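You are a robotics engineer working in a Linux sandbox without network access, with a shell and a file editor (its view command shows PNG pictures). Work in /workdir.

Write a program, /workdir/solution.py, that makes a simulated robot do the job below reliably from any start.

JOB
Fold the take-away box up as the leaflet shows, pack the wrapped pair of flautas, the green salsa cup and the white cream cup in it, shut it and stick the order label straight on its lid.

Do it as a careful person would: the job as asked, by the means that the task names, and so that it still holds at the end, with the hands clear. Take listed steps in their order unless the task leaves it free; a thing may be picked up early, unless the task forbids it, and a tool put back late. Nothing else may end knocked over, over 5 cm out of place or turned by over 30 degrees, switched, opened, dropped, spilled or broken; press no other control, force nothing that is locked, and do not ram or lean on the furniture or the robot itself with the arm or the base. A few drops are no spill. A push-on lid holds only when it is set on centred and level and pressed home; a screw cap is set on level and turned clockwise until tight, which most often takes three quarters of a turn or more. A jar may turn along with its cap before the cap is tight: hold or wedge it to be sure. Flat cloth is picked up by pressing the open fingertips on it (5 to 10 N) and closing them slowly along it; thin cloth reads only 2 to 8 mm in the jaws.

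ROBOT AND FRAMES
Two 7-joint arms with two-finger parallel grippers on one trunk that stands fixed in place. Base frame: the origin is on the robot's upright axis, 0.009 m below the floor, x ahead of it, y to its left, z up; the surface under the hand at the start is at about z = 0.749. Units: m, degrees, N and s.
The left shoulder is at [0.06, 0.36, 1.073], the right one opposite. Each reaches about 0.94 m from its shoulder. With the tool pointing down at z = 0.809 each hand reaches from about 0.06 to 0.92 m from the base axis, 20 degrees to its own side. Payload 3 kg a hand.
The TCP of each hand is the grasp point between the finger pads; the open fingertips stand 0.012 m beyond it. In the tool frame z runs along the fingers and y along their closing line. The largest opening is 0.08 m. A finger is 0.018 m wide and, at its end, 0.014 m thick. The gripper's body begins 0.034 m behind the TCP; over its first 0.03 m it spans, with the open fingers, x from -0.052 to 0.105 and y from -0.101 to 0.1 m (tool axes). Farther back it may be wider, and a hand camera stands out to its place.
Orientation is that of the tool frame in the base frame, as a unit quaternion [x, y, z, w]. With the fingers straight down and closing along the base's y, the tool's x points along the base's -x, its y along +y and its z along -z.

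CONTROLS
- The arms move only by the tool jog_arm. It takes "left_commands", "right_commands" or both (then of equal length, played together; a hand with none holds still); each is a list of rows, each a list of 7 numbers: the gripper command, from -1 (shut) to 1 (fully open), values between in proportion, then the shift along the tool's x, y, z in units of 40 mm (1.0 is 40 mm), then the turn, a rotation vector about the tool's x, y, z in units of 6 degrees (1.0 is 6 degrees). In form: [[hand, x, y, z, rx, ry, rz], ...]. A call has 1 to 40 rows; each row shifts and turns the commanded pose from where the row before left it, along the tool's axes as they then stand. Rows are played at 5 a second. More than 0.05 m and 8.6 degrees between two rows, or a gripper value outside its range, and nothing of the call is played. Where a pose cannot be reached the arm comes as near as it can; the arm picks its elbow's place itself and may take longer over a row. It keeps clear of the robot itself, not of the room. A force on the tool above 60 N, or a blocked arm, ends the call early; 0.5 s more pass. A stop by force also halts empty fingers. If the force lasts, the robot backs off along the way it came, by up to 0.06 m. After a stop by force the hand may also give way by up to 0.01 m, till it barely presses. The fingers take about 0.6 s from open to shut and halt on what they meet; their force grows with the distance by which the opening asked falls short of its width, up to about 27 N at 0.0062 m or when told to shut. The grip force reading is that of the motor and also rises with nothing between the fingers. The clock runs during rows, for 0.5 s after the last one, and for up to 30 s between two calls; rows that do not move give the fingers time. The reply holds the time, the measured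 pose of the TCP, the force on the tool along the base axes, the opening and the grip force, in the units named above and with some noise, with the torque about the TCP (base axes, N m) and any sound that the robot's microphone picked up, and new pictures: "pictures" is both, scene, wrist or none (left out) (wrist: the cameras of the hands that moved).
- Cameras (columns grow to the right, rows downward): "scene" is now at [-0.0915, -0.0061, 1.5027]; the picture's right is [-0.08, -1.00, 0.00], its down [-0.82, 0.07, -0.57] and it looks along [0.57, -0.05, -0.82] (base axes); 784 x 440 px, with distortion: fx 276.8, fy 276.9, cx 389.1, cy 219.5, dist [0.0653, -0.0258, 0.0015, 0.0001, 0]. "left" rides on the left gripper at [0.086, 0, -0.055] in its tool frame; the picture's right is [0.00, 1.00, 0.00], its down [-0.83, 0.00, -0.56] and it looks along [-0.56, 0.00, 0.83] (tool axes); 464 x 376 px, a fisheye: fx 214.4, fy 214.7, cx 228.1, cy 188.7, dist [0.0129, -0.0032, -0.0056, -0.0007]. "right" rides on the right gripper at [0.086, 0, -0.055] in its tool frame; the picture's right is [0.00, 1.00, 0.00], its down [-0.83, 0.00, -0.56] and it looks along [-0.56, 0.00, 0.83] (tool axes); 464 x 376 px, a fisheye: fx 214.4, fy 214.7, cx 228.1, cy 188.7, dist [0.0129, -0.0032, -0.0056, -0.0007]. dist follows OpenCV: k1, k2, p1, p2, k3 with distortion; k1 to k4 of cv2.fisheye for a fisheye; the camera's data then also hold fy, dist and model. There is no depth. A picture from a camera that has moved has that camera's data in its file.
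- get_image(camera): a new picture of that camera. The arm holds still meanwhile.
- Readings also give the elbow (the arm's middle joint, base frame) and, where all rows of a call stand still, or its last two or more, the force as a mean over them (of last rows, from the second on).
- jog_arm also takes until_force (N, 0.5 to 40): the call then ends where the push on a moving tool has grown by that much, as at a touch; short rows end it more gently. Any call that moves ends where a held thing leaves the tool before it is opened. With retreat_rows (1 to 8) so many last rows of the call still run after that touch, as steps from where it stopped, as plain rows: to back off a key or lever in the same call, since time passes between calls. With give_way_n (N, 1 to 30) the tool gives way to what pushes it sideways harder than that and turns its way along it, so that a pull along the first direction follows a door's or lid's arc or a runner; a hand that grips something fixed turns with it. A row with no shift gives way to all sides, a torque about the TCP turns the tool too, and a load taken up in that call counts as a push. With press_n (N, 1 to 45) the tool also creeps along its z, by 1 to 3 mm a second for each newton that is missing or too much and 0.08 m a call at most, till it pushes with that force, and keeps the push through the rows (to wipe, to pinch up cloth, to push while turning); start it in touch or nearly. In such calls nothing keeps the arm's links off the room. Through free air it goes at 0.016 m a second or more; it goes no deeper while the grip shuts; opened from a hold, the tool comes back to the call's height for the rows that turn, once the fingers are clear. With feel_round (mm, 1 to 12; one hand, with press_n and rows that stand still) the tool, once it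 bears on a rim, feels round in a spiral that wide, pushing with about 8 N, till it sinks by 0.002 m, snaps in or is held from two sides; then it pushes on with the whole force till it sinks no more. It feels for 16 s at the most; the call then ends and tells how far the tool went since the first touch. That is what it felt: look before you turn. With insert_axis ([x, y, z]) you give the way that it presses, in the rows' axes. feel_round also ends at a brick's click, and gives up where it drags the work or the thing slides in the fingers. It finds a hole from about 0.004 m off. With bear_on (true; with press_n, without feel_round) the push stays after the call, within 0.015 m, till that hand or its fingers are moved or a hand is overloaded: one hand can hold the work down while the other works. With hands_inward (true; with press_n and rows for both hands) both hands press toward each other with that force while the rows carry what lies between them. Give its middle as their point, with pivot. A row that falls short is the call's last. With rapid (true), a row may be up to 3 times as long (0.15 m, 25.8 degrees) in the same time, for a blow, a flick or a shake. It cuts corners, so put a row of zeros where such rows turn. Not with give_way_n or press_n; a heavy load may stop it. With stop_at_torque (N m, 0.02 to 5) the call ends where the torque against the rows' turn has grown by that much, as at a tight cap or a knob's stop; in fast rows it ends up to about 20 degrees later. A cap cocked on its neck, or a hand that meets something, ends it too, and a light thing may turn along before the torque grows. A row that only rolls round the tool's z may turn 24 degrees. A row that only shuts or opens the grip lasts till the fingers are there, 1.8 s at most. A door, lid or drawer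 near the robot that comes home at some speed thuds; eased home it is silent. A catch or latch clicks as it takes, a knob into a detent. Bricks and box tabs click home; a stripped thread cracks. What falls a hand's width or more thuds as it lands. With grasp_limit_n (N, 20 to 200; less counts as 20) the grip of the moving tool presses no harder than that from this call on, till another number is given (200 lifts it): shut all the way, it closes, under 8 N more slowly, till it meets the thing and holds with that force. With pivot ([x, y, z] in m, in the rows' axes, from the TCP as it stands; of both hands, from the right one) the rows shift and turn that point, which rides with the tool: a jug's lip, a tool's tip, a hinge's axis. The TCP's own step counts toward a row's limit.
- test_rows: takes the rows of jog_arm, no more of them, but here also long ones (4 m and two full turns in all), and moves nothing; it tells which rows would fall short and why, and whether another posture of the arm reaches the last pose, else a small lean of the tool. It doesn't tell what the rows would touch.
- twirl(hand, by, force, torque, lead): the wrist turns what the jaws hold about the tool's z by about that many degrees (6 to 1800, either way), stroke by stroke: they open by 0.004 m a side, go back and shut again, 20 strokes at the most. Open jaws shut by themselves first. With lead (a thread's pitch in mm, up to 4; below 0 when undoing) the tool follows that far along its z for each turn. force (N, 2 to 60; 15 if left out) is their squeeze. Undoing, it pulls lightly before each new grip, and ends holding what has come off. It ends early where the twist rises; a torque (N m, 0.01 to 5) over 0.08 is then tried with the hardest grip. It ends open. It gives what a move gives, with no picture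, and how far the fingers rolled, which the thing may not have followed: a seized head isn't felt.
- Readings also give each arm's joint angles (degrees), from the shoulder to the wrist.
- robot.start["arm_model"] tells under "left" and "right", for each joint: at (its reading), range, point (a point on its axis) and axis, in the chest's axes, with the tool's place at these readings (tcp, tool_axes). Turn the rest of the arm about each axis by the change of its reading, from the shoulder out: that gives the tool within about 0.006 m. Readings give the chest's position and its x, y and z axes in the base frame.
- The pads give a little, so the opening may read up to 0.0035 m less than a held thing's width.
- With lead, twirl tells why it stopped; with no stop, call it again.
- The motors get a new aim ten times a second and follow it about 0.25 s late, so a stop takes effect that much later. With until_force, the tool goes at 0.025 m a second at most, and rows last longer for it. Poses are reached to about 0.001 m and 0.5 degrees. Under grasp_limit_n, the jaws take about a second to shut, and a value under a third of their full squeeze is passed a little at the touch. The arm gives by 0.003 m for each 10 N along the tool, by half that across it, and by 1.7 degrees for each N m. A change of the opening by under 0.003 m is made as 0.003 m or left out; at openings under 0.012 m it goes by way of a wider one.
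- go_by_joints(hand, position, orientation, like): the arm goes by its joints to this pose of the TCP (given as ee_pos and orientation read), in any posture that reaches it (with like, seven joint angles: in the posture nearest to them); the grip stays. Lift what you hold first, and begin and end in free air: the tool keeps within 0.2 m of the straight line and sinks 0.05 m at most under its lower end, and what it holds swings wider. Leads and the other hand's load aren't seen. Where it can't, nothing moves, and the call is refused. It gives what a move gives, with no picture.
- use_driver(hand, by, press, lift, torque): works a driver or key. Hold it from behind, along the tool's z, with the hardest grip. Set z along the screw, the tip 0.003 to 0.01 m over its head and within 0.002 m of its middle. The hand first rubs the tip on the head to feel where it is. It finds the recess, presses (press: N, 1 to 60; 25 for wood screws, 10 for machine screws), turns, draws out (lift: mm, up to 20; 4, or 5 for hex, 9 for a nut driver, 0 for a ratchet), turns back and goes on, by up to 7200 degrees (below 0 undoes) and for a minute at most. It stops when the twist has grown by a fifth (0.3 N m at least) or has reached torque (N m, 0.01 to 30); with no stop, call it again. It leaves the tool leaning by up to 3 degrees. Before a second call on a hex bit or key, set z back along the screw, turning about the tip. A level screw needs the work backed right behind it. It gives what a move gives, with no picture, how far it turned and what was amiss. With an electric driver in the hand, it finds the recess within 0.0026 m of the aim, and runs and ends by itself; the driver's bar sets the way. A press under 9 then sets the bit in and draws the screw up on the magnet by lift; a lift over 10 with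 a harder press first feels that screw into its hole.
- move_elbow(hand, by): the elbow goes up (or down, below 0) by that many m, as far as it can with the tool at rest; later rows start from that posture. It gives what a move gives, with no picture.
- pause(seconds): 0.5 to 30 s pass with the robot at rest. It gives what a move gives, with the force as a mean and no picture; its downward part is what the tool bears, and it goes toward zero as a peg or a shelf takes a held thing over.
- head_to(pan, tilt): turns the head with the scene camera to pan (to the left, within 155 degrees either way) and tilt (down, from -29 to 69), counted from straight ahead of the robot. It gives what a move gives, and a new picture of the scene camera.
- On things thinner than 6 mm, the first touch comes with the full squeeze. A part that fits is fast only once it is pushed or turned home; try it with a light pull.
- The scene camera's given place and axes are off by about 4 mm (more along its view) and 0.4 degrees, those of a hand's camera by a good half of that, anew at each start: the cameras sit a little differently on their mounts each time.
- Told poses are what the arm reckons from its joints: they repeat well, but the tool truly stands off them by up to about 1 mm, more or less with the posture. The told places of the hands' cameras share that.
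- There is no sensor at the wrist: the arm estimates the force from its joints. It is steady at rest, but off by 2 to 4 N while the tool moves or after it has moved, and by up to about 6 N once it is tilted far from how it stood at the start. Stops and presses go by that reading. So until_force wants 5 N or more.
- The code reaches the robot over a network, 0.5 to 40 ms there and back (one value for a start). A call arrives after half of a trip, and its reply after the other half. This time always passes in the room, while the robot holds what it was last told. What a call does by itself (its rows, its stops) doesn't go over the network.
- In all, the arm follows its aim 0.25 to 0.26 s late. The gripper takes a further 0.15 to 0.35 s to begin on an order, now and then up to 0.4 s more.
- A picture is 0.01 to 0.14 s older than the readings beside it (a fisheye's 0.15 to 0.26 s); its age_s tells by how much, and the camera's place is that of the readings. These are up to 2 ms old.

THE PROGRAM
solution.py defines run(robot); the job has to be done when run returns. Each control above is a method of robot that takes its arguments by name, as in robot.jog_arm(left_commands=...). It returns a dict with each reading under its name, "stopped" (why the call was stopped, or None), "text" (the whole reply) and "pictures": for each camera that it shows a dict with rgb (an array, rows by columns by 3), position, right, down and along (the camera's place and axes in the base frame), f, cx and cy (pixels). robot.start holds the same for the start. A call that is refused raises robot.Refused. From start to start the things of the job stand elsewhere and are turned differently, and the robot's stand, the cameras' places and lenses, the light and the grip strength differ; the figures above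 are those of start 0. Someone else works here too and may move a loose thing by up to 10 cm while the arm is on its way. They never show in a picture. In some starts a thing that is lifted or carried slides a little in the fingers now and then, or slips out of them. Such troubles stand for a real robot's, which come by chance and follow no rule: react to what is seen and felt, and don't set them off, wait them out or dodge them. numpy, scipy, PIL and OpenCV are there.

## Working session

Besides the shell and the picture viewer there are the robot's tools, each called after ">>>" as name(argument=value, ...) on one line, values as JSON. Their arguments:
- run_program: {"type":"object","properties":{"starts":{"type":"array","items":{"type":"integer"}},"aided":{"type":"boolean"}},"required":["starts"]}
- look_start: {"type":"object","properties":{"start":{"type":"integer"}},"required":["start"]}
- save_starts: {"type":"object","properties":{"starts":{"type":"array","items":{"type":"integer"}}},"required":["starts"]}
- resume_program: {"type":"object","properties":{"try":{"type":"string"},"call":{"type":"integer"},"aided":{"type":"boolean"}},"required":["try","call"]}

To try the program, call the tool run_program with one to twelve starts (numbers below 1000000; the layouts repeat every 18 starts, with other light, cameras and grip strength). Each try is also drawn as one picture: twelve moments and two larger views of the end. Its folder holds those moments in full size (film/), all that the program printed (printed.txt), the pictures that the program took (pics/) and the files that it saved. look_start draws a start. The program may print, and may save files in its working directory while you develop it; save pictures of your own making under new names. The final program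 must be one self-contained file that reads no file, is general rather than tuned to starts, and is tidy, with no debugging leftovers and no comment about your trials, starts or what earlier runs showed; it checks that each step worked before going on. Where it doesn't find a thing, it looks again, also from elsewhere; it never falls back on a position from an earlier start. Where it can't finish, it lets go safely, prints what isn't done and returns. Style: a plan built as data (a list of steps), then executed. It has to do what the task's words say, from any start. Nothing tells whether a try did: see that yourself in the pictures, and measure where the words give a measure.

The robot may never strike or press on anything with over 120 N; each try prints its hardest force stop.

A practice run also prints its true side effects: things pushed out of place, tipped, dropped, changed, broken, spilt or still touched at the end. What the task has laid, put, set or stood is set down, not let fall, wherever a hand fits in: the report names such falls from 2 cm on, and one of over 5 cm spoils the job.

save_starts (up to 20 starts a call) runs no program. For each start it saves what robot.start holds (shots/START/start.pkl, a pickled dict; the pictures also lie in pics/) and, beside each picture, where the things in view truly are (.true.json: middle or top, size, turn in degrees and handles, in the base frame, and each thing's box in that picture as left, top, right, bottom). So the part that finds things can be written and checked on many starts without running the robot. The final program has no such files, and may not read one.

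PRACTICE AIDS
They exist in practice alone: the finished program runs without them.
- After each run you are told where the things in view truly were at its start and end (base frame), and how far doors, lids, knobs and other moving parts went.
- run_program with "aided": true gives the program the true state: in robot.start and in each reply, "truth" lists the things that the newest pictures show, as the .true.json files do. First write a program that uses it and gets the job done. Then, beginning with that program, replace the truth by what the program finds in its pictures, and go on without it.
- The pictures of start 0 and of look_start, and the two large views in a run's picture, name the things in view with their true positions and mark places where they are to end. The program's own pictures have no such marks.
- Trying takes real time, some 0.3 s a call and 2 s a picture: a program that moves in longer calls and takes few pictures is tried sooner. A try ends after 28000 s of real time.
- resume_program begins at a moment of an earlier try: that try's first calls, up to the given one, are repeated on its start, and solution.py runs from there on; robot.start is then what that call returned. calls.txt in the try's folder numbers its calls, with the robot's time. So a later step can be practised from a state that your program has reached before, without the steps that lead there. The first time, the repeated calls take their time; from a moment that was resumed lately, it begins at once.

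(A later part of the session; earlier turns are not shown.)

```bash
cd /workdir && cat src/f_aims.py src/h_plan.py
```

```text
# ---------------------------------------------------------------- places for the hands
# They lie in the box frame and are written for the right hand; the left one takes them mirrored.

ASIDE = Aim((-20, -205, 170), rx(25), 80)
ON_BACK_WALL = Aim((95, -38, CARD), ry(38), 80, (-9, 0, 0))
LID_TOP = 65.5

# How far the work reaches out to a side at the height of the board or the feeder: v against u.
FLAP_SWEEP = ((-100, -80, 75, 130), (170, 252, 252, 170))
FLAT_FLAP = ((-72, -62, 62, 72), (160, 238, 238, 160))
WALL_WORK = ((-195, -25, 115, 175), (215, 320, 320, 210))
WING_WORK = ((-70, -50, 105, 125), (210, 330, 330, 210))
OVER_BOARD = ((-120, -30, 105, 140), (220, 275, 275, 220))
PACKING = ((-150, -80, 200, 260), (110, 200, 200, 110))
SHUT_BOX = ((-80, -70, 200, 210), (100, 118, 118, 100))
LABEL_WORK = ((-130, -95, 5, 40), (210, 415, 415, 210))
WALL_GRIP = ((-110, -90, 30, 50), (110, 235, 235, 110))


def in_corner(end, z, slack=0.0):
    """The shut fingers in the blank's corner between the side flap and its back (1) or front (-1) ear."""
    return Aim((end * (75 + slack), -151 - slack, z), rx(-12) @ rz(90), 0, (-9, 0, 0))


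def in_gap(z, slack=0.0):
    """The shut fingers in the blank's gap between the back ear and the wing."""
    return Aim((133.5 + 0.4 * slack, -130.5 - 1.1 * slack, z), rz(90))


def under_front_edge(rise, lean, inward=0, radius=184.5):
    """The near finger at the edge of the flat front wall, as it rises about the back crease."""
    return Aim((HALF_DEPTH - radius * cos(rise), -75, 1.3 + radius * sin(rise)),
               ry(-lean) @ rx(-inward) @ rz(90), 80, (0, 40, -10))


def round_front_wall(tilt, slope, opening=0, v=-75, out=-10):
    """The jaws round the front wall, with the floor tilted about the back crease and the wall at that slope."""
    return Aim((HALF_DEPTH - 123 * cos(tilt) - 40 * cos(slope), v, 1.3 + 123 * sin(tilt) + 40 * sin(slope)),
               ry(slope - 90) @ rx(out) @ rz(90), opening, (0, 0, -6))


def round_side_wall(opening, u=-40, z=32, pitch=-6):
    return Aim((u, -95, z), ry(pitch), opening)


def at_ear(u, v, z, lean, opening=0, turn=0, across=0):
    """The lower edge of the fingertips, reaching in from the side."""
    return Aim((u, v, z), rz(turn) @ rx(lean) @ rz(-90), opening, (9, across, 0))


def at_side_wall(u, v, z, lean, opening=46, turn=0, roll=0):
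    """The near finger's tip on the outside of the side wall."""
    return Aim((u, v, z), rz(turn) @ ry(-roll) @ rx(lean) @ rz(-90), opening, (9, -opening / 2, 0))


def astride_side(v, z, lean, opening=46, u=-9):
    """The outer finger's pad, with the jaws across the side wall."""
    return Aim((u, v, z), rx(lean), opening, (0, -opening / 2, 0))


def round_side_flap(rise, bend, opening=8, depth=35):
    """The jaws loosely round the inner wall, with the outer wall risen and the flap bent by these angles."""
    slope = rise + bend
    return astride_side(-HALF_WIDTH - WALL * cos(rise) - depth * cos(slope) - 1.3 * sin(slope),
                        1.3 + WALL * sin(rise) + depth * sin(slope) - 1.3 * cos(slope), 96 - slope, opening, -5)


def at_wing(u, v, z=106):
    return Aim((u, v, z), rx(68) @ rz(90))


def lid_point(lid, short=0.0, tuck=0.0, along=0.0, off=1.3):
    """A point so far off the card: on the lid, short of its front crease, or along the tuck flap."""
    def way(angle):
        return np.array([-sin(angle), 0, cos(angle)])

    return (62, 0, 64.3) + (119.5 - short) * way(lid) + along * way(lid + tuck) + off * way(lid + tuck - 90)


def round_tuck(lid, tuck, opening=0):
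    return Aim(lid_point(lid, 0, tuck, 38, 0), ry(-lid - tuck) @ rx(12) @ rz(90), opening)


def behind_lid(lid):
    return Aim(lid_point(lid) + (0, -20, -14), ry(5), 60, (9, 0, 0))


def on_lid(lid, short, lean, opening):
    """The far finger on the outside of the lid."""
    return Aim(lid_point(lid, short) + (0, -10, 0), ry(lean) @ rz(90), opening, (0, -opening / 2, 0))


def on_tuck(lid, tuck, along, opening, heel=0.0):
    """The near finger on the outside of the tuck flap."""
    return Aim(lid_point(lid, 0, tuck, along) + (0, -10, 0), ry(10) @ rz(90), opening, (0, opening / 2 + heel, 0))


def astride_lid_crease(lid, tuck, short, along=45):
    """One finger on the lid and one on the tuck flap, so that they set both angles."""
    span = lid_point(lid, 0, tuck, along) - lid_point(lid, short)
    return on_lid(lid, short, np.degrees(np.arctan2(span[2], -span[0])), np.linalg.norm(span))


def upright(u, v, z, opening, yaw=0):
    return Aim((u, v, z), rz(yaw), opening)


def looking_at(side, place, z):
    """In the base frame: the open hand over a place, or beyond it where that is too near the shoulder."""
    x, y = place[:2] - SHOULDER[side]
    return upright(*SHOULDER[side] + (max(x + 10, np.sqrt(max(350 ** 2 - y ** 2, 0))), y), z, 80)


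def round_about(place, step=110):
    """A place, and four others around it."""
    return [np.add(place, (x * step, y * step, 0)) for x, y in ((0, 0), (1, 0), (0, 1), (-1, 0), (0, -1))]


def round_label(place, dip=0, roll=0, opening=0):
    """The jaws above and below the label's near right corner, coming from the right."""
    return Aim(place, ry(roll) @ rx(90 - dip), opening)


BESIDE_LID = Aim((70, -150, 215), rx(20) @ rz(90), 80)
# For the side being folded: the other hand's grip, and the edge and angle by which it tilts the box.
HOLDS = {RIGHT: (round_front_wall(0, 90, v=-80, out=27).but((0, 0, 1)), 230, 12),
         LEFT: (round_side_wall(0, -32, 27, 0), 99.6, 15)}


# ---------------------------------------------------------------- the plan

Step = namedtuple('Step', 'what action arguments tries')


def step(what, action, *arguments, tries=1):
    return Step(what, action, arguments, tries)


PLAN = [
    step('survey the table', Job.survey, tries=2),
    step('slide the flat box to the table edge', Job.slide_to_edge, tries=4),
    step('take the front wall', Job.take_front_wall),
    step('bend the back and front walls up', Job.bend_back_wall),
    step('hold the front wall', Job.hold_front_wall),
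    step('fold the right ears', Job.fold_ears, RIGHT),
    step('raise the right side', Job.raise_side, RIGHT),
    step('square the right side', Job.square_first_side),
    step('lock the right side', Job.lock_side, RIGHT, -93.5),
    step('change hands', Job.change_hands),
    step('fold the left ears', Job.fold_ears, LEFT),
    step('raise the left side', Job.raise_side, LEFT),
    step('stand the left side', Job.stand_second_side),
    step('lock the left side', Job.lock_side, LEFT, -100),
    step('let go', Job.unclamp, LEFT),
    step('hold the left wall', Job.clamp, LEFT, tries=3),
    step('make room', Job.carry, LEFT, SHUT_BOX, WING_WORK),
    step('fold the right wing', Job.fold_wing, RIGHT),
    step('let go', Job.unclamp, LEFT),
    step('hold the right wall', Job.clamp, RIGHT, tries=3),
    step('make room', Job.carry, RIGHT, OVER_BOARD, WALL_GRIP),
    step('fold the left wing', Job.fold_wing, LEFT),
    step('make room', Job.carry, RIGHT, PACKING, WALL_GRIP),
    step('fold the tuck flap', Job.fold_tuck),
    step('let go', Job.unclamp, RIGHT),
    step('pack the flautas', Job.pack_flautas, tries=4),
    step('pack the salsa cup', Job.pack_cup, SALSA, 30, tries=4),
    step('pack the cream cup', Job.pack_cup, CREAM, -30, tries=4),
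    step('hold the right wall', Job.clamp, RIGHT, tries=3),
    step('make room', Job.carry, RIGHT, SHUT_BOX, LABEL_WORK),
    step('raise the lid', Job.raise_lid),
    step('shut the lid', Job.shut_lid),
    step('take the label', Job.take_label, tries=2),
    step('lay the label', Job.lay_label),
    step('press the label', Job.press_label),
]


def perform(job, planned):
    """Tries a step as often as the plan allows. Tells whether it worked."""
    for attempt in range(planned.tries):
        try:
            if attempt:
                job.back_off()
            planned.action(job, *planned.arguments)
            return True
        except (Trouble, job.robot.Refused) as trouble:
            print(f'Trying to {planned.what}: {trouble}')
    return False


def run(robot):
    job = Job(robot)
    for index, planned in enumerate(PLAN):
        if not perform(job, planned):
            print('Not done:', ', '.join(later.what for later in PLAN[index:]))
            perform(job, step('let go', Job.give_up, tries=2))
            return
    print('The box is folded, packed, shut and labelled.')
```

```bash
cd /workdir && sed -n 1,300p src/g_job.py
```

```text
# ---------------------------------------------------------------- the work

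def both(*aims):
    return {side: list(aims) for side in NAME}


def need(condition, trouble):
    if not condition:
        raise Trouble(trouble)


class Job:
    """The steps of the job. Each raises Trouble where it did not work."""

    def __init__(self, robot):
        self.robot = robot
        self.arms = Arms(robot)
        self.eyes = Eyes(robot, self.arms)
        self.gauge_views, self.edge, self.work_x = [], None, None
        self.holder = None  # the side whose hand holds the box
        self.load = None  # the width of the food in the left hand, and the opening that holds it

    def move(self, paths, frame=None, **options):
        return self.arms.move({side: [aim.on(side) for aim in aims] for side, aims in paths.items()},
                              frame or self.eyes.box, **options)

    def hand(self, side, frame=None):
        return lambda *aims, **options: self.move({side: aims}, frame, **options)

    def here(self, side):
        """The hand's aim in the box frame, written for the right hand."""
        aim, box = self.arms.aim[side], self.eyes.box
        return Aim(box.from_base(aim.at((0, 0, 0))), rz(-box.yaw) @ aim.attitude, aim.opening).on(side)

    def see_box(self, sides, *loose):
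        """Measures the box with the cameras of these free hands; where that fails, again from higher up."""
        cameras = [NAME[side] for side in sides]
        try:
            return self.eyes.find_box(self.eyes.look(*cameras), *loose)
        except Trouble:
            aims = {side: self.arms.aim[side] for side in sides}
            self.arms.move({side: [aim.but((0, 0, 80))] for side, aim in aims.items()}, speed=120)
            views = self.eyes.look(*cameras, 'scene')
            return self.eyes.find_box(views, *loose)

    def box_moved(self, *sides):
        """Checks that the box still stands where it was, and follows it if not."""
        known = self.eyes.box
        if self.see_box(sides) > 6:
            return True
        self.eyes.box = known
        return False

    def search(self, side, places, height, find, what):
        """Looks down on one place after the other, till find gives something for the views and the place."""
        for place in places:
            self.arms.move({side: [looking_at(side, place, self.eyes.box.origin[2] + height)]})
            found = find(self.eyes.look(NAME[side]), place)
            if found is not None:
                return found
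        raise Trouble(f'the {what} is not to be seen')

    def holds(self, side, least, most, what):
        need(least < self.arms.width(side) < most, f'the {NAME[side]} hand does not hold {what}')

    def pinch(self, side, aim, what):
        """Grips a single card. The jaws first set it straight, since a plain shut halts on slanted card."""
        for openings in ((3.2,), (12, 4.2), (12, 3.2)):
            for opening in openings:
                self.hand(side)(aim.but(opening=opening), wait=4)
            self.hand(side)(aim.but(opening=0), wait=1)
            if self.arms.width(side) < 3.6:
                break
        self.holds(side, 1.5, 5, what)

    def roomy_place(self, x, left_reach, right_reach, y=-20.0):
        """The box's frame at that x, as near y as the board and the label feeder allow."""
        board, feeder = rim(self.eyes.board), rim(self.eyes.label.to_base(FEEDER))
        most = np.min(board[:, 1] - np.interp(board[:, 0] - x, *left_reach))
        least = np.max(feeder[:, 1] + np.interp(feeder[:, 0] - x, *right_reach))
        spare = np.clip((most - least) / 2, 0, 15)
        return Frame(x, min(max(y, least + spare), most - spare), self.eyes.box.origin[2], 0)

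    def carry(self, side, left_reach, right_reach):
        """The hand that holds the box slides it to where the next work has room."""
        grip = self.here(side)
        self.eyes.box = self.roomy_place(self.work_x, left_reach, right_reach)
        self.hand(side)(grip, speed=60)

    def back_off(self):
        """The hands that don't hold the box draw back along their fingers and rise."""
        clear = (self.eyes.box.origin[2] if self.eyes.box else 0) + 150
        for side in NAME:
            aim = self.arms.aim[side]
            if side != self.holder and aim.place[2] < clear:
                out = aim.but(back=50)
                self.arms.move({side: [out, out.but((0, 0, max(clear - out.place[2], 0)))]}, speed=80)

    def give_up(self):
        """Sets down what is carried, opens the hands and takes them clear."""
        if self.load and self.arms.squeeze(LEFT) > 1.5:
            self.back_off()
            hand = self.hand(LEFT, self.load[2])
            hand(upright(0, 0, 120, self.load[1]), upright(0, 0, 30, self.load[1]), speed=100)
            hand(upright(0, 0, 8, self.load[1]), speed=25, until_force=6)
        self.holder = self.load = None
        self.arms.move({side: [aim.but(opening=min(self.arms.width(side) + 20, 80))] for side, aim in self.arms.aim.items()},
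                       wait=4)
        self.back_off()

    # ---- the flat blank

    def survey(self):
        """Finds the blank, the board, the label and the table's edge, and gauges the hand cameras on the blank."""
        eyes = self.eyes
        views = eyes.views_in(self.robot.start)
        for pan in (20, -20):
            if eyes.find_blank(views):
                break
            reply = self.robot.head_to(pan=pan, tilt=55)
            views += eyes.views_in(reply)
        need(eyes.box or eyes.find_blank(views), 'the flat box is not to be seen')
        scene = [view for view in views if view.camera == 'scene']
        middle = Frame(*eyes.box.to_base((60, 0, 0)), 0)
        over = {LEFT: middle.to_base((-30, 380, BOARD)), RIGHT: middle.to_base((-30, -380, FEEDER_HEIGHT))}
        board, label = eyes.find_board(scene, over[LEFT], 300), eyes.find_label(scene, over[RIGHT], 260)
        over = {LEFT: over[LEFT] if board is None else board.mean(0), RIGHT: label.origin if label else over[RIGHT]}
        self.arms.move({side: [looking_at(side, over[side], middle.origin[2] + 220)] for side in NAME})
        close = eyes.look('left', 'right')
        self.gauge_views = [view for view in views if view.camera != 'scene'] + close
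        for aim in (upright(-40, -190, 260, 80, 90), upright(20, -150, 170, 80, 170)):
            self.move(both(aim), middle)
            self.gauge_views += eyes.look('left', 'right')
        eyes.gauge(self.gauge_views, 15)

        table = eyes.box.origin[2]
        self.edge = find_table_edge(scene + self.gauge_views[4:], table) or find_table_edge(self.gauge_views, table)
        need(self.edge, "the table's edge is not to be seen")
        over[LEFT][2], over[RIGHT][2] = table + BOARD, table + FEEDER_HEIGHT
        eyes.board, eyes.label = eyes.find_board(close[:1], over[LEFT]), eyes.find_label(close[1:], over[RIGHT])
        if eyes.board is None:
            eyes.board = self.search(LEFT, round_about(over[LEFT]), 240, eyes.find_board, 'board')
        eyes.label = eyes.label or self.search(RIGHT, round_about(over[RIGHT]), 200, eyes.find_label, 'label')
        eyes.food = dict.fromkeys((FLAUTAS, SALSA, CREAM), Frame(*eyes.board.mean(0), 0))

    def slide_to_edge(self):
        """The hands, set into notches of the blank, slide it till its front wall overhangs the table."""
        def corners(*poses):
            return {side: [(in_corner(-side, *pose) if turned_right else in_gap(*pose)).but((0, 0, lift[side]))
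                           for pose in poses] for side in NAME}

        eyes, lift = self.eyes, dict.fromkeys(NAME, 0.0)
        turned_right = eyes.box.yaw < -12
        self.move(corners((130, 10)))
        self.see_box(NAME)
        for _ in range(4):
            self.move(corners((25, 10)))
            if self.see_box(NAME) < 5:
                break
            self.gauge_views = []
        self.move(corners((7, 10)), speed=60)
        need(self.move(corners((-10, 10)), speed=10, until_force=6), 'the table was not felt')
        self.move({side: [self.here(side).but((0, 0, -1.5))] for side in NAME}, wait=1)
        touch = {side: self.arms.measured(side).at((-9, 0, 0))[2] for side in NAME}
        eyes.box.origin[2] = table = np.mean(list(touch.values()))
        if self.gauge_views:
            eyes.gauge(self.gauge_views, 0.2)
        self.gauge_views, eyes.box.origin[2] = [], table
        lift = {side: touch[side] - table for side in NAME}
        self.move(corners((0.5, 10), (0.5, 1)), speed=30)

        goal = eyes.box
        for _ in range(3):
            goal = self.roomy_place(goal.origin[0] + 102 - self.edge.from_base(goal.origin)[0], FLAP_SWEEP, FLAP_SWEEP)
        goal.yaw, self.work_x = self.edge.yaw, np.clip(450, goal.origin[0] + 5, goal.origin[0] + 95)
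        way = np.linspace([*eyes.box.origin, eyes.box.yaw], [*goal.origin, goal.yaw], 11)[1:]
        self.arms.move({side: [Frame(*pose).aim(aims[0].on(side)) for pose in way]
                        for side, aims in corners((0.5, 1)).items()}, speed=50)
        eyes.box = goal
        self.move(corners((1, 6), (130, 6)), speed=100)
        self.see_box(NAME)
        miss = *goal.from_base(eyes.box.origin)[:2], eyes.box.yaw - goal.yaw
        need(np.all(np.abs(miss) < (8, 16, 4)), 'the flat box did not follow to the table edge')

    def take_front_wall(self):
        left, right = self.hand(LEFT), self.hand(RIGHT)
        clear = under_front_edge(0, 10, radius=192)
        self.move({RIGHT: [ON_BACK_WALL.but((0, -60, 100)), ON_BACK_WALL.but((0, 0, 10))],
                   LEFT: [upright(-60, -130, 110, 80, 90), clear.but((0, 0, 30))]})
        right(ON_BACK_WALL.but((0, 0, -7)), speed=30)
        left(clear, under_front_edge(0, 10), speed=40)
        left(*[under_front_edge(*pose) for pose in ((2, 16), (5, 25), (10, 35), (20, 38, 4), (30, 38, 7.5), (42, 36, 10))],
             speed=100)
        left(round_front_wall(54, 54, 80), speed=80)
        self.pinch(LEFT, round_front_wall(54, 54), 'the front wall')
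        self.holder = LEFT
        right(ON_BACK_WALL.but((0, 0, 10)), ON_BACK_WALL.but((60, -200, 160)))
        self.arms.move({RIGHT: [looking_at(RIGHT, self.eyes.box.to_base((60, -360, 0)), self.eyes.box.origin[2] + 200)]})

    def bend_back_wall(self):
        def held(tilt, slope, up=0, share=1.0):
            return round_front_wall(tilt, slope).but((-share * nearer, 0, up))

        left = self.hand(LEFT)
        ahead, across = self.eyes.box.to_base((275, 37, 0))[:2] - SHOULDER[LEFT]
        nearer = np.clip(ahead - np.sqrt(max(730 ** 2 - across ** 2, 0)), 0, 125)  # keeps the wrist within reach
        left(held(62, 68, 14, 0), held(75, 82, 14), speed=130)
        left(held(88, 96, 3), speed=80)
        left(held(100, 109), held(112, 116), held(124, 118), held(136, 120), speed=100, wait=20)
        left(held(115, 100, 2), held(95, 81, 3), held(75, 62, 2), held(60, 54, 1), speed=130)
        left(*[held(*pose) for pose in ((48, 54, 1), (46, 54, 6, 0), (40, 58, 0, 0), (30, 65, 1, 0),
                                        (20, 72, 2, 0), (10, 80, 3, 0), (0, 90, 4, 0))], speed=100)
        self.eyes.box = self.roomy_place(self.work_x, FLAT_FLAP, WALL_WORK)
        self.move({LEFT: [held(0, 90, 4, 0)], RIGHT: [ASIDE]}, speed=120)
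        self.holds(LEFT, 1.5, 5, 'the front wall')
        self.eyes.creases.update(front=90, back=60)
        self.see_box([RIGHT], 'back')
        need(self.eyes.creases['back'] > 45, 'the back wall does not stay up')

    def hold_front_wall(self):
        """The right hand keeps the wall up while the left one grips anew, leaning out of the way."""
        left, right, grip = self.hand(LEFT), self.hand(RIGHT), HOLDS[RIGHT][0]
        helping = round_front_wall(0, 90, 30, v=-80, out=30)
        right(helping.but(back=70))
        right(helping, speed=80)
        self.pinch(RIGHT, helping, 'the front wall')
        left(self.here(LEFT).but(opening=14), wait=2)
        left(grip.but(opening=14))
        self.pinch(LEFT, grip.but((0, 0, 1)), 'the front wall')
        right(helping, wait=3)
        self.move({RIGHT: [helping.but(back=70), ASIDE], LEFT: [grip.but((0, 0, -1))]})
        self.see_box([RIGHT], 'back')

    # ---- the sides

    def fold_ears(self, side):
        hand = self.hand(side)
        hand(at_ear(-88, -145, 140, 35), at_ear(-88, -135, 90, 35))
        hand(at_ear(-88, -135, 38, 35), speed=80)
        hand(at_ear(-55, -127, 38, 40), at_ear(-32, -106, 38, 40), at_ear(-28, -80, 38, 45, 0, -10), speed=100)
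        hand(at_ear(-28, -135, 38, 45), at_ear(-10, -170, 45, 30, 80), at_ear(108, -165, 45, 35, 80, 0, 40), speed=150)
        hand(at_ear(108, -136, 36, 35, 80, 0, 40), speed=100)
        hand(at_ear(55, -128, 38, 40, 80, 5, 40), at_ear(36, -108, 38, 48, 80, 10, 40), speed=100)
        hand(at_ear(25, -106, 38, 52, 50, 0, 25), wait=2)
        hand(at_ear(25, -68, 33, 57, 50, 0, 25), speed=60, wait=12)
        hand(at_ear(25, -135, 38, 45, 50, 0, 25), speed=60)
        hand(at_ear(-10, -180, 70, 40, 80), ASIDE)
        ears = [f'{NAME[side]} front ear', f'{NAME[side]} back ear']
        self.eyes.creases.update(dict.fromkeys(ears, 75))
        self.see_box([side], 'back', *ears)

    def raise_side(self, side):
        """The other hand tilts the box, so that this one gets round the flat side flap and bends it up."""
        def tilted(aim):
            return aim.turned(rx(-tilt), (0, edge, 0))

        hand, (_, edge, tilt) = self.hand(side), HOLDS[side]
        grip = self.here(-side)
        self.hand(-side)(tilted(grip.on(LEFT)).on(LEFT), speed=60)
        hand(tilted(astride_side(-245, 40, 37)), tilted(astride_side(-245, -16, 37)), speed=160)
        hand(*map(tilted, (astride_side(-217, -14, 40), astride_side(-214, 0, 42),
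                           round_side_flap(12, 25, 46, 50), round_side_flap(14, 30, 46))), speed=70)
        hand(tilted(round_side_flap(14, 30)), wait=2)
        self.move({side: [round_side_flap(40, 20)], -side: [grip]}, speed=60)
        hand(round_side_flap(58, 12), round_side_flap(75, 8), round_side_flap(90, 3), speed=80, wait=6)
        hand(astride_side(-100, 100, 25), speed=35)
        hand(astride_side(-72, 96, 45), astride_side(-60, 82, 55), speed=80, wait=6)

    def square_first_side(self):
        """The far finger pulls the back wall upright; the side wall, pressed against its edge, keeps it so."""
        hand = self.hand(RIGHT)
        hand(astride_side(-150, 110, 55), astride_side(-175, 130, 45), at_side_wall(0, -180, 130, 38, 80), speed=150)
        hand(at_side_wall(20, -178, 66, 39, 80), at_side_wall(20, -160, 42, 48, 80), speed=80)
        hand(at_side_wall(20, -130, 44, 59, 80, 6), at_side_wall(20, -103, 49, 66, 80, 11),
             at_side_wall(-18, -102, 50, 66, 80, 10), speed=60)
        hand(at_side_wall(-19, -91, 50, 66, 80, 4), at_side_wall(-18, -93, 50, 60, 80, -9), speed=20)
        hand(at_side_wall(-18, -93, 50, 50, 46, -9), speed=30, ease=True, wait=1)
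        hand(at_side_wall(-18, -93, 50, 45, 46, -10, 40), astride_side(-93, 50, 45), astride_side(-93, 50, 28),
             astride_side(-93, 49, 12), astride_side(-93, 46, 2), speed=40)

    def stand_second_side(self):
        hand, other, grip = self.hand(LEFT), self.hand(RIGHT), self.here(RIGHT)
        hand(astride_side(-150, 110, 55), astride_side(-228, 125, 35), speed=150)
        hand(astride_side(-228, 64, 35), astride_side(-160, 58, 45), speed=80)
        hand(astride_side(-130, 50, 45), astride_side(-100, 50, 45), astride_side(-100, 37, 38), speed=40)
        other(grip.but(opening=36), wait=3)
        other(Aim((-20, -100, 75), rx(15), 36), ASIDE, speed=100)
        hand(astride_side(-100, 38, 20), speed=30)

    def lock_side(self, side, v):
        """Folds the inner wall down against the outer one and presses its tabs into the floor."""
        def pads(lean, width, z=28):
            return astride_side(v + 18 * sin(lean), z, lean, width)

        hand, clicks = self.hand(side), self.arms.clicks
        hand(astride_side(v, 36, 3, 42), pads(0, 29, 25), speed=25, ease=True)
        for _ in range(3):
            # The tabs catch on the floor; the hand's turn back toward upright lifts them over it.
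```

```bash
cd /workdir && sed -n 300,580p src/g_job.py
```

```text
            # The tabs catch on the floor; the hand's turn back toward upright lifts them over it.
            hand(pads(-4, 28, 27), pads(-8, 27), pads(-8, 17), speed=15, ease=True, wait=1)
            hand(pads(-8, 13).but(opening=8), wait=3)
            hand(*[pads(*pose).but(opening=8) for pose in ((-6.5, 12), (-5, 11), (-3.5, 10))], wait=3)
            if self.arms.width(side) > 10.5:
                hand(*[pads(lean, 10).but(opening=8) for lean in (-1, 2, 5, 5, 1, -3.5)], wait=2)
            if self.arms.width(side) < 11:
                hand(pads(-3.5, 10, 12).but(opening=8), speed=15, wait=1)
                hand(pads(-2, 12, 14).but(opening=13), wait=4)
            hand(pads(0, 24, 25), speed=30, ease=True, wait=1)
            if self.arms.clicks >= clicks + 2:
                break
        need(self.arms.clicks >= clicks + 2, f'the {NAME[side]} tabs did not click in')
        self.eyes.creases.update({f'{NAME[side]} {part}': 90 for part in ('front ear', 'back ear', 'outer', 'top', 'inner')},
                                 back=89)

    def change_hands(self):
        left, right, grip = self.hand(LEFT), self.hand(RIGHT), HOLDS[LEFT][0]
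        offset = (0, self.here(RIGHT).place[1] - grip.place[1], 0)
        right(grip.but(offset, opening=20), speed=60)
        right(grip.but(offset), wait=3)
        self.holds(RIGHT, 7, 12, 'the side wall')
        self.holder, free = RIGHT, self.here(LEFT).but(opening=50)
        left(free, wait=2)
        left(free.but(back=70), free.but((0, -50, 20), back=70))
        self.eyes.box = self.roomy_place(self.work_x, OVER_BOARD, WALL_GRIP)
        right(grip, speed=60)
        self.arms.settle_arm(LEFT, self.eyes.box.aim(at_ear(-88, -145, 140, 35).on(LEFT)), [10, 0, 8, 155, 90, 30, 15])
        self.see_box([LEFT], 'lid')

    # ---- the lid

    def clamp(self, side):
        hand, grip = self.hand(side), round_side_wall(28)
        self.see_box(NAME, 'lid')
        hand(grip.but((0, -70, 100)), grip.but((0, 0, 60)))
        need(not self.box_moved(*NAME), 'the box has been moved')
        hand(grip, speed=60)
        hand(grip.but(opening=0), wait=3)
        self.holds(side, 7, 12, 'the side wall')
        self.holder = side

    def unclamp(self, side):
        hand, free = self.hand(side), self.here(side).but(opening=26)
        self.holder = None
        hand(free, wait=3)
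        hand(free.but((-3, 0, 60)), speed=120)
        hand(ASIDE)

    def fold_wing(self, side):
        hand = self.hand(side)
        hand(at_wing(40, -190, 140), at_wing(88, -160), speed=200)
        hand(at_wing(86, -127), speed=80)
        hand(*[at_wing(*spot) for spot in ((55, -123), (40, -109), (27, -90), (18, -75), (23, -61), (26, -57))],
             speed=50, wait=14)
        hand(at_wing(15, -80), at_wing(15, -150, 115), speed=100)
        hand(ASIDE)
        self.eyes.creases[f'{NAME[side]} wing'] = 82
        self.see_box([side], 'lid', f'{NAME[side]} wing')

    def fold_tuck(self):
        """Bends the tuck flap while it swings the lid back, out of the way of the packing hand."""
        hand, lid = self.hand(LEFT), self.eyes.creases['lid'] - 1
        hand(round_tuck(lid, 0, 50).but((0, -160, 50)), round_tuck(lid, 0, 50).but(back=50))
        hand(round_tuck(lid, 0, 50), speed=80)
        self.pinch(LEFT, round_tuck(lid, 0), 'the tuck flap')
        hand(*[round_tuck(*pose) for pose in ((-15, 15), (-30, 35), (-45, 55), (-60, 75), (-75, 95), (-90, 112), (-102, 125))],
             speed=70, wait=14)
        hand(round_tuck(-88, 108), round_tuck(-74, 90), round_tuck(-60, 72), speed=80)
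        hand(round_tuck(-60, 72, 30), wait=3)
        hand(round_tuck(-60, 72, 30).but(back=50), speed=100)
        hand(BESIDE_LID)
        self.eyes.creases.update(lid=-59, tuck=70)
        self.see_box([LEFT], 'lid', 'tuck')
        need(self.eyes.creases['lid'] < -45 and self.eyes.creases['tuck'] > 45, 'the lid does not stay back')

    def raise_lid(self):
        hand, start = self.hand(LEFT), self.eyes.creases['lid'] - 10
        hand(upright(60, -200, 230, 60, 20), behind_lid(start).but((12, 0, 120)))
        hand(behind_lid(start).but((12, 0, 0)), speed=100)
        hand(*map(behind_lid, np.linspace(start, 0, 6)), speed=80, wait=10)
        hand(behind_lid(-15), behind_lid(-30), behind_lid(-45), behind_lid(-45).but((0, 0, 80)), speed=120)
        hand(BESIDE_LID)
        self.eyes.creases['lid'] = -24
        self.see_box([LEFT], 'lid', 'tuck')

    def shut_lid(self):
        hand, lid, tuck = self.hand(LEFT), self.eyes.creases['lid'], self.eyes.creases['tuck']
        above = on_tuck(lid, tuck, 51, 62, 13.5).but((14, 0, 16))
        hand(above.but((0, 0, 30)))
        hand(above, on_tuck(lid + 3, 90, 51, 62, 13.5), on_tuck(lid + 8, 112, 51, 62, 13.5), speed=60)
        hand(on_tuck(-8, 114, 39, 55), astride_lid_crease(-3, 112, 24, 39), speed=40, ease=True, wait=2)
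        hand(astride_lid_crease(-3, 130, 30, 41), astride_lid_crease(-3, 144, 34, 43), speed=40, ease=True, wait=12)
        hand(astride_lid_crease(-3, 115, 34), speed=40, ease=True)
        self.unclamp(RIGHT)
        hand(*[astride_lid_crease(lid, 110, min(76, 36 + 0.8 * lid)) for lid in (12, 22, 34, 45, 55, 61, 67)],
             speed=35, ease=True)
        hand(on_lid(70, 74, -4, 80), on_lid(74, 72, 14, 80), on_lid(79, 70, 24, 80), on_lid(85, 70, 24, 80),
             on_lid(91, 70, 24, 80), speed=25, wait=2)
        hand(on_lid(91, 70, 24, 80).but((0, 0, 40)), speed=40)
        hand(BESIDE_LID)
        self.eyes.creases.update({'lid': 90, 'tuck': 90, 'back': 90, 'left wing': 90, 'right wing': 90})
        self.see_box(NAME, 'lid')

    # ---- the food

    def see_food(self, name, views, place, reach=190):
        """Finds a piece of food near a place, on the board or beside it."""
        eyes, table = self.eyes, self.eyes.box.origin[2]
        frame = eyes.find_food(views, name, (*place[:2], table + BOARD), reach)
        if frame and cv2.pointPolygonTest(np.float32(eyes.board[:, :2]), frame.origin[:2].tolist(), True) < -15:
            frame = eyes.find_food(views, name, (*frame.origin[:2], table), 20)
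        eyes.food[name] = frame or eyes.food[name]
        return frame

    def see_packed(self, name, u, v, reach):
        """Looks for a piece of food near that place in the box. Gives its place there."""
        eyes = self.eyes
        for aim in (upright(-10, 0, 115, 80, 90), upright(0, 0, 130, 80))[::1 if name == FLAUTAS else -1]:
            self.hand(LEFT)(aim, speed=150)
            frame = eyes.find_food(eyes.look('left'), name, eyes.box.to_base((u, v, CARD)), reach, PACKED_PATTERNS)
            if frame:
                return eyes.box.from_base(frame.origin)
        return None

    def grip_yaw(self, name):
        food = self.eyes.food
        if name == FLAUTAS:
            return wrap(food[name].yaw + 60, 180) - 60
        others = np.array([frame.origin for other, frame in food.items() if other != name] + [self.eyes.box.origin])

        def room(yaw):
            fingers = Frame(*food[name].origin, yaw).to_base([(0, -50, 0), (0, 50, 0)])
            return min(np.linalg.norm(fingers[:, None] - others, axis=2).min(), 65) - abs(yaw + 30) / 20

        return max(range(-120, 61, 10), key=room)

    def hover_over(self, name, opening):
        """Comes down over a piece of food, following it if it is moved. Gives the views of it where it lies."""
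        def all_food(views, place):
            return {other: self.see_food(other, views, place) for other in eyes.food}[name]

        eyes, heights, views = self.eyes, [110, 40], []
        places = [eyes.food[name].origin, eyes.box.to_base((0, 200, 0)), *round_about(eyes.board.mean(0))]
        self.search(LEFT, places, 190, all_food, name)
        for _ in range(8):
            old = eyes.food[name]
            self.hand(LEFT, Frame(*old.origin, self.grip_yaw(name)))(upright(0, 0, heights[0], opening), speed=140)
            views += eyes.look('left')
            new = self.see_food(name, views[-1:], old.origin, 130)
            need(new, f'the {name} is no longer to be seen')
            moved = np.linalg.norm(new.origin - old.origin) + abs(wrap(new.yaw - old.yaw, 180)) / 2
            views = views if moved < 5 else views[-1:]
            heights = heights[1:] if moved < (20 if heights[0] > 50 else 5) else heights
            if not heights:
                return views
        raise Trouble(f'the {name} does not lie still')

    def pick(self, name):
        """Takes a piece of food with a light grip. Gives its width and the opening asked."""
        if self.load and self.arms.squeeze(LEFT) > 1.5:
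            return self.load[:2]
        eyes, (opening, height) = self.eyes, (70, 8) if name == FLAUTAS else (80, 15)
        views = self.hover_over(name, opening)
        width = FLAUTAS_WIDTH if name == FLAUTAS else eyes.measure_cup(views, eyes.food[name])
        yaw = lean_and_yaw(self.arms.aim[LEFT].attitude, LEFT)[1]
        hand = self.hand(LEFT, Frame(*eyes.food[name].origin, yaw))
        hand(upright(0, 0, 36, width + 18), wait=1)
        need(not hand(upright(0, 0, height, width + 18), speed=25, until_force=8), f'a finger landed beside the {name}')
        # An opening just under the width may make the jaws shut hard, so each order goes well under it.
        for grip in (width - 4.3, width - 7.5):
            hand(upright(0, 0, height, grip), wait=4)
            if self.arms.squeeze(LEFT) > 2:
                break
        self.load = width, grip, Frame(*eyes.food[name].origin, yaw)
        hand(upright(0, 0, 100, grip), speed=100)
        self.carries(name)
        return width, grip

    def carries(self, name):
        need(self.arms.squeeze(LEFT) > 1.5, f'the {name} is not in the fingers')

    def pack_flautas(self):
        def held(u, z, opening=None, v=0):
            return Aim((u, v, z), rz(90) @ rx(-8), opening or grip)

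        hand, (width, grip) = self.hand(LEFT), self.pick(FLAUTAS)
        hand(held(-30, 115, v=-170), held(-20, 110), speed=150)
        need(not self.box_moved(RIGHT), 'the box has been moved')
        self.carries(FLAUTAS)
        hand(held(0, 72), held(0, 38), speed=60)
        hand(held(0, 26), speed=20)
        hand(held(0, 26, width + 8), wait=4)
        hand(held(-4, 80, width + 8), speed=80)
        place = self.see_packed(FLAUTAS, 0, 0, 50)
        need(place is not None, 'the flautas are not in the box')
        del self.eyes.food[FLAUTAS]
        v = -np.clip(place[1], -30, 30)
        hand(upright(-90, v, 90, 80, 90), speed=120)
        hand(upright(-90, v, 30, 80, 90), speed=70)
        hand(upright(-90, v, 20, 80, 90), upright(-46, v, 20, 80, 90), speed=30)
        hand(upright(-56, v, 20, 80, 90), upright(-56, v, 100, 80, 90), speed=80)
        place = self.see_packed(FLAUTAS, 20, 0, 50)
        need(place is not None and place[0] > 22, 'the flautas leave no room for the cups')
        hand(upright(-30, -200, 150, 80, 90))

    def pack_cup(self, name, v):
        hand, (width, grip) = self.hand(LEFT), self.pick(name)
        hand(upright(-30, -200, 108, grip), upright(-24, v, 100, grip), speed=150)
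        need(not self.box_moved(RIGHT), 'the box has been moved')
        self.carries(name)
        hand(upright(-24, v, 32, grip), speed=60)
        hand(upright(-24, v, 22, grip), speed=20)
        hand(upright(-24, v, 22, width + 5), wait=4)
        hand(upright(-24, v, 40, width + 5), speed=50)
        if name == SALSA:  # it is pushed on to the right, to make room for the other cup
            hand(upright(-24, -26, 40, 13), speed=60, wait=2)
            hand(upright(-24, -26, 22, 13), upright(-24, 61 - width, 22, 13), speed=35)
            hand(upright(-24, -10, 22, 13), upright(-24, -10, 50, 13), speed=60)
            v = 81 - width / 2
        hand(self.here(LEFT).but((0, 0, 60)), speed=100)
        need(self.see_packed(name, -24, -v, 24) is not None, f'the {name} is not in the box')
        del self.eyes.food[name]
        hand(upright(-30, -200, 150, 80))

    # ---- the label

    def take_label(self):
        eyes = self.eyes
        eyes.label = self.search(RIGHT, round_about(eyes.label.origin), FEEDER_HEIGHT + 110, eyes.find_label, 'label')
        hand, corner = self.hand(RIGHT, eyes.label), round_label((-48, -26, 0), 32, opening=40)
        hand(Aim((-80, -50, 35), rx(30), 40), corner.but((-5, -30, 0)), speed=150)
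        hand(corner, speed=50)
        hand(corner.but(opening=0), wait=6)
        hand(corner.but((52, 0, 112), opening=0), speed=40)

    def lay_label(self):
        """The label's drooping far end is set on the lid and pinned there, then the right fingers slide off it."""
        def held(z, roll=0, opening=0, u=-35, v=-60):
            return round_label((u, v, z), 0, roll, opening)

        def pin(z):
            return upright(50, 36, z, 36, 170)

        left, right = self.hand(LEFT), self.hand(RIGHT)
        self.move({RIGHT: [round_label((0, -240, 190), 15), held(185)], LEFT: [upright(70, -40, 200, 80, 180)]}, speed=120)
        right(held(120), speed=50)
        left(upright(75, 30, 150, 80, 170), speed=120)
        self.eyes.look('left', 'right')
        right(held(110), held(110, 6), held(110, 12), held(110, 18), speed=30)
        left(pin(100), speed=80)
        left(pin(72), speed=40)
        left(pin(63), speed=15, wait=3)
        right(held(110, 18, 24), wait=4)
        right(held(110, 18, 24, -76), speed=20)
        right(held(165, 10, 24, -90, -120), ASIDE, speed=150)
        left(pin(72), speed=10)
        left(upright(0, 20, 150, 80, 180), speed=120)
        self.see_box(NAME, 'lid')

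    def press_label(self):
        eyes, hand = self.eyes, self.hand(LEFT)
        label = eyes.fit_label(eyes.look('left'), Frame(*eyes.box.to_base((0, -40, LID_TOP)), eyes.box.yaw))
        need(label, 'the label is not on the lid')
        u0, v0, _ = eyes.box.from_base(label.origin)
        for opening, places in ((0, (47, 28, 9, -9, -28, -47)), (36, (-47, -28, -9, 9, 28, 47, -35))):
            hand(upright(u0 + places[0], -v0, 90, opening), speed=150)
            for u in places:
                hand(upright(u0 + u, -v0, 76, opening), speed=80)
                hand(upright(u0 + u, -v0, 61 + u / 40, opening), speed=20, wait=1)
                hand(upright(u0 + u, -v0, 76, opening), speed=20)
        hand(upright(0, -40, 150, 80, 90), speed=120)
        self.see_box(NAME, 'lid')
```

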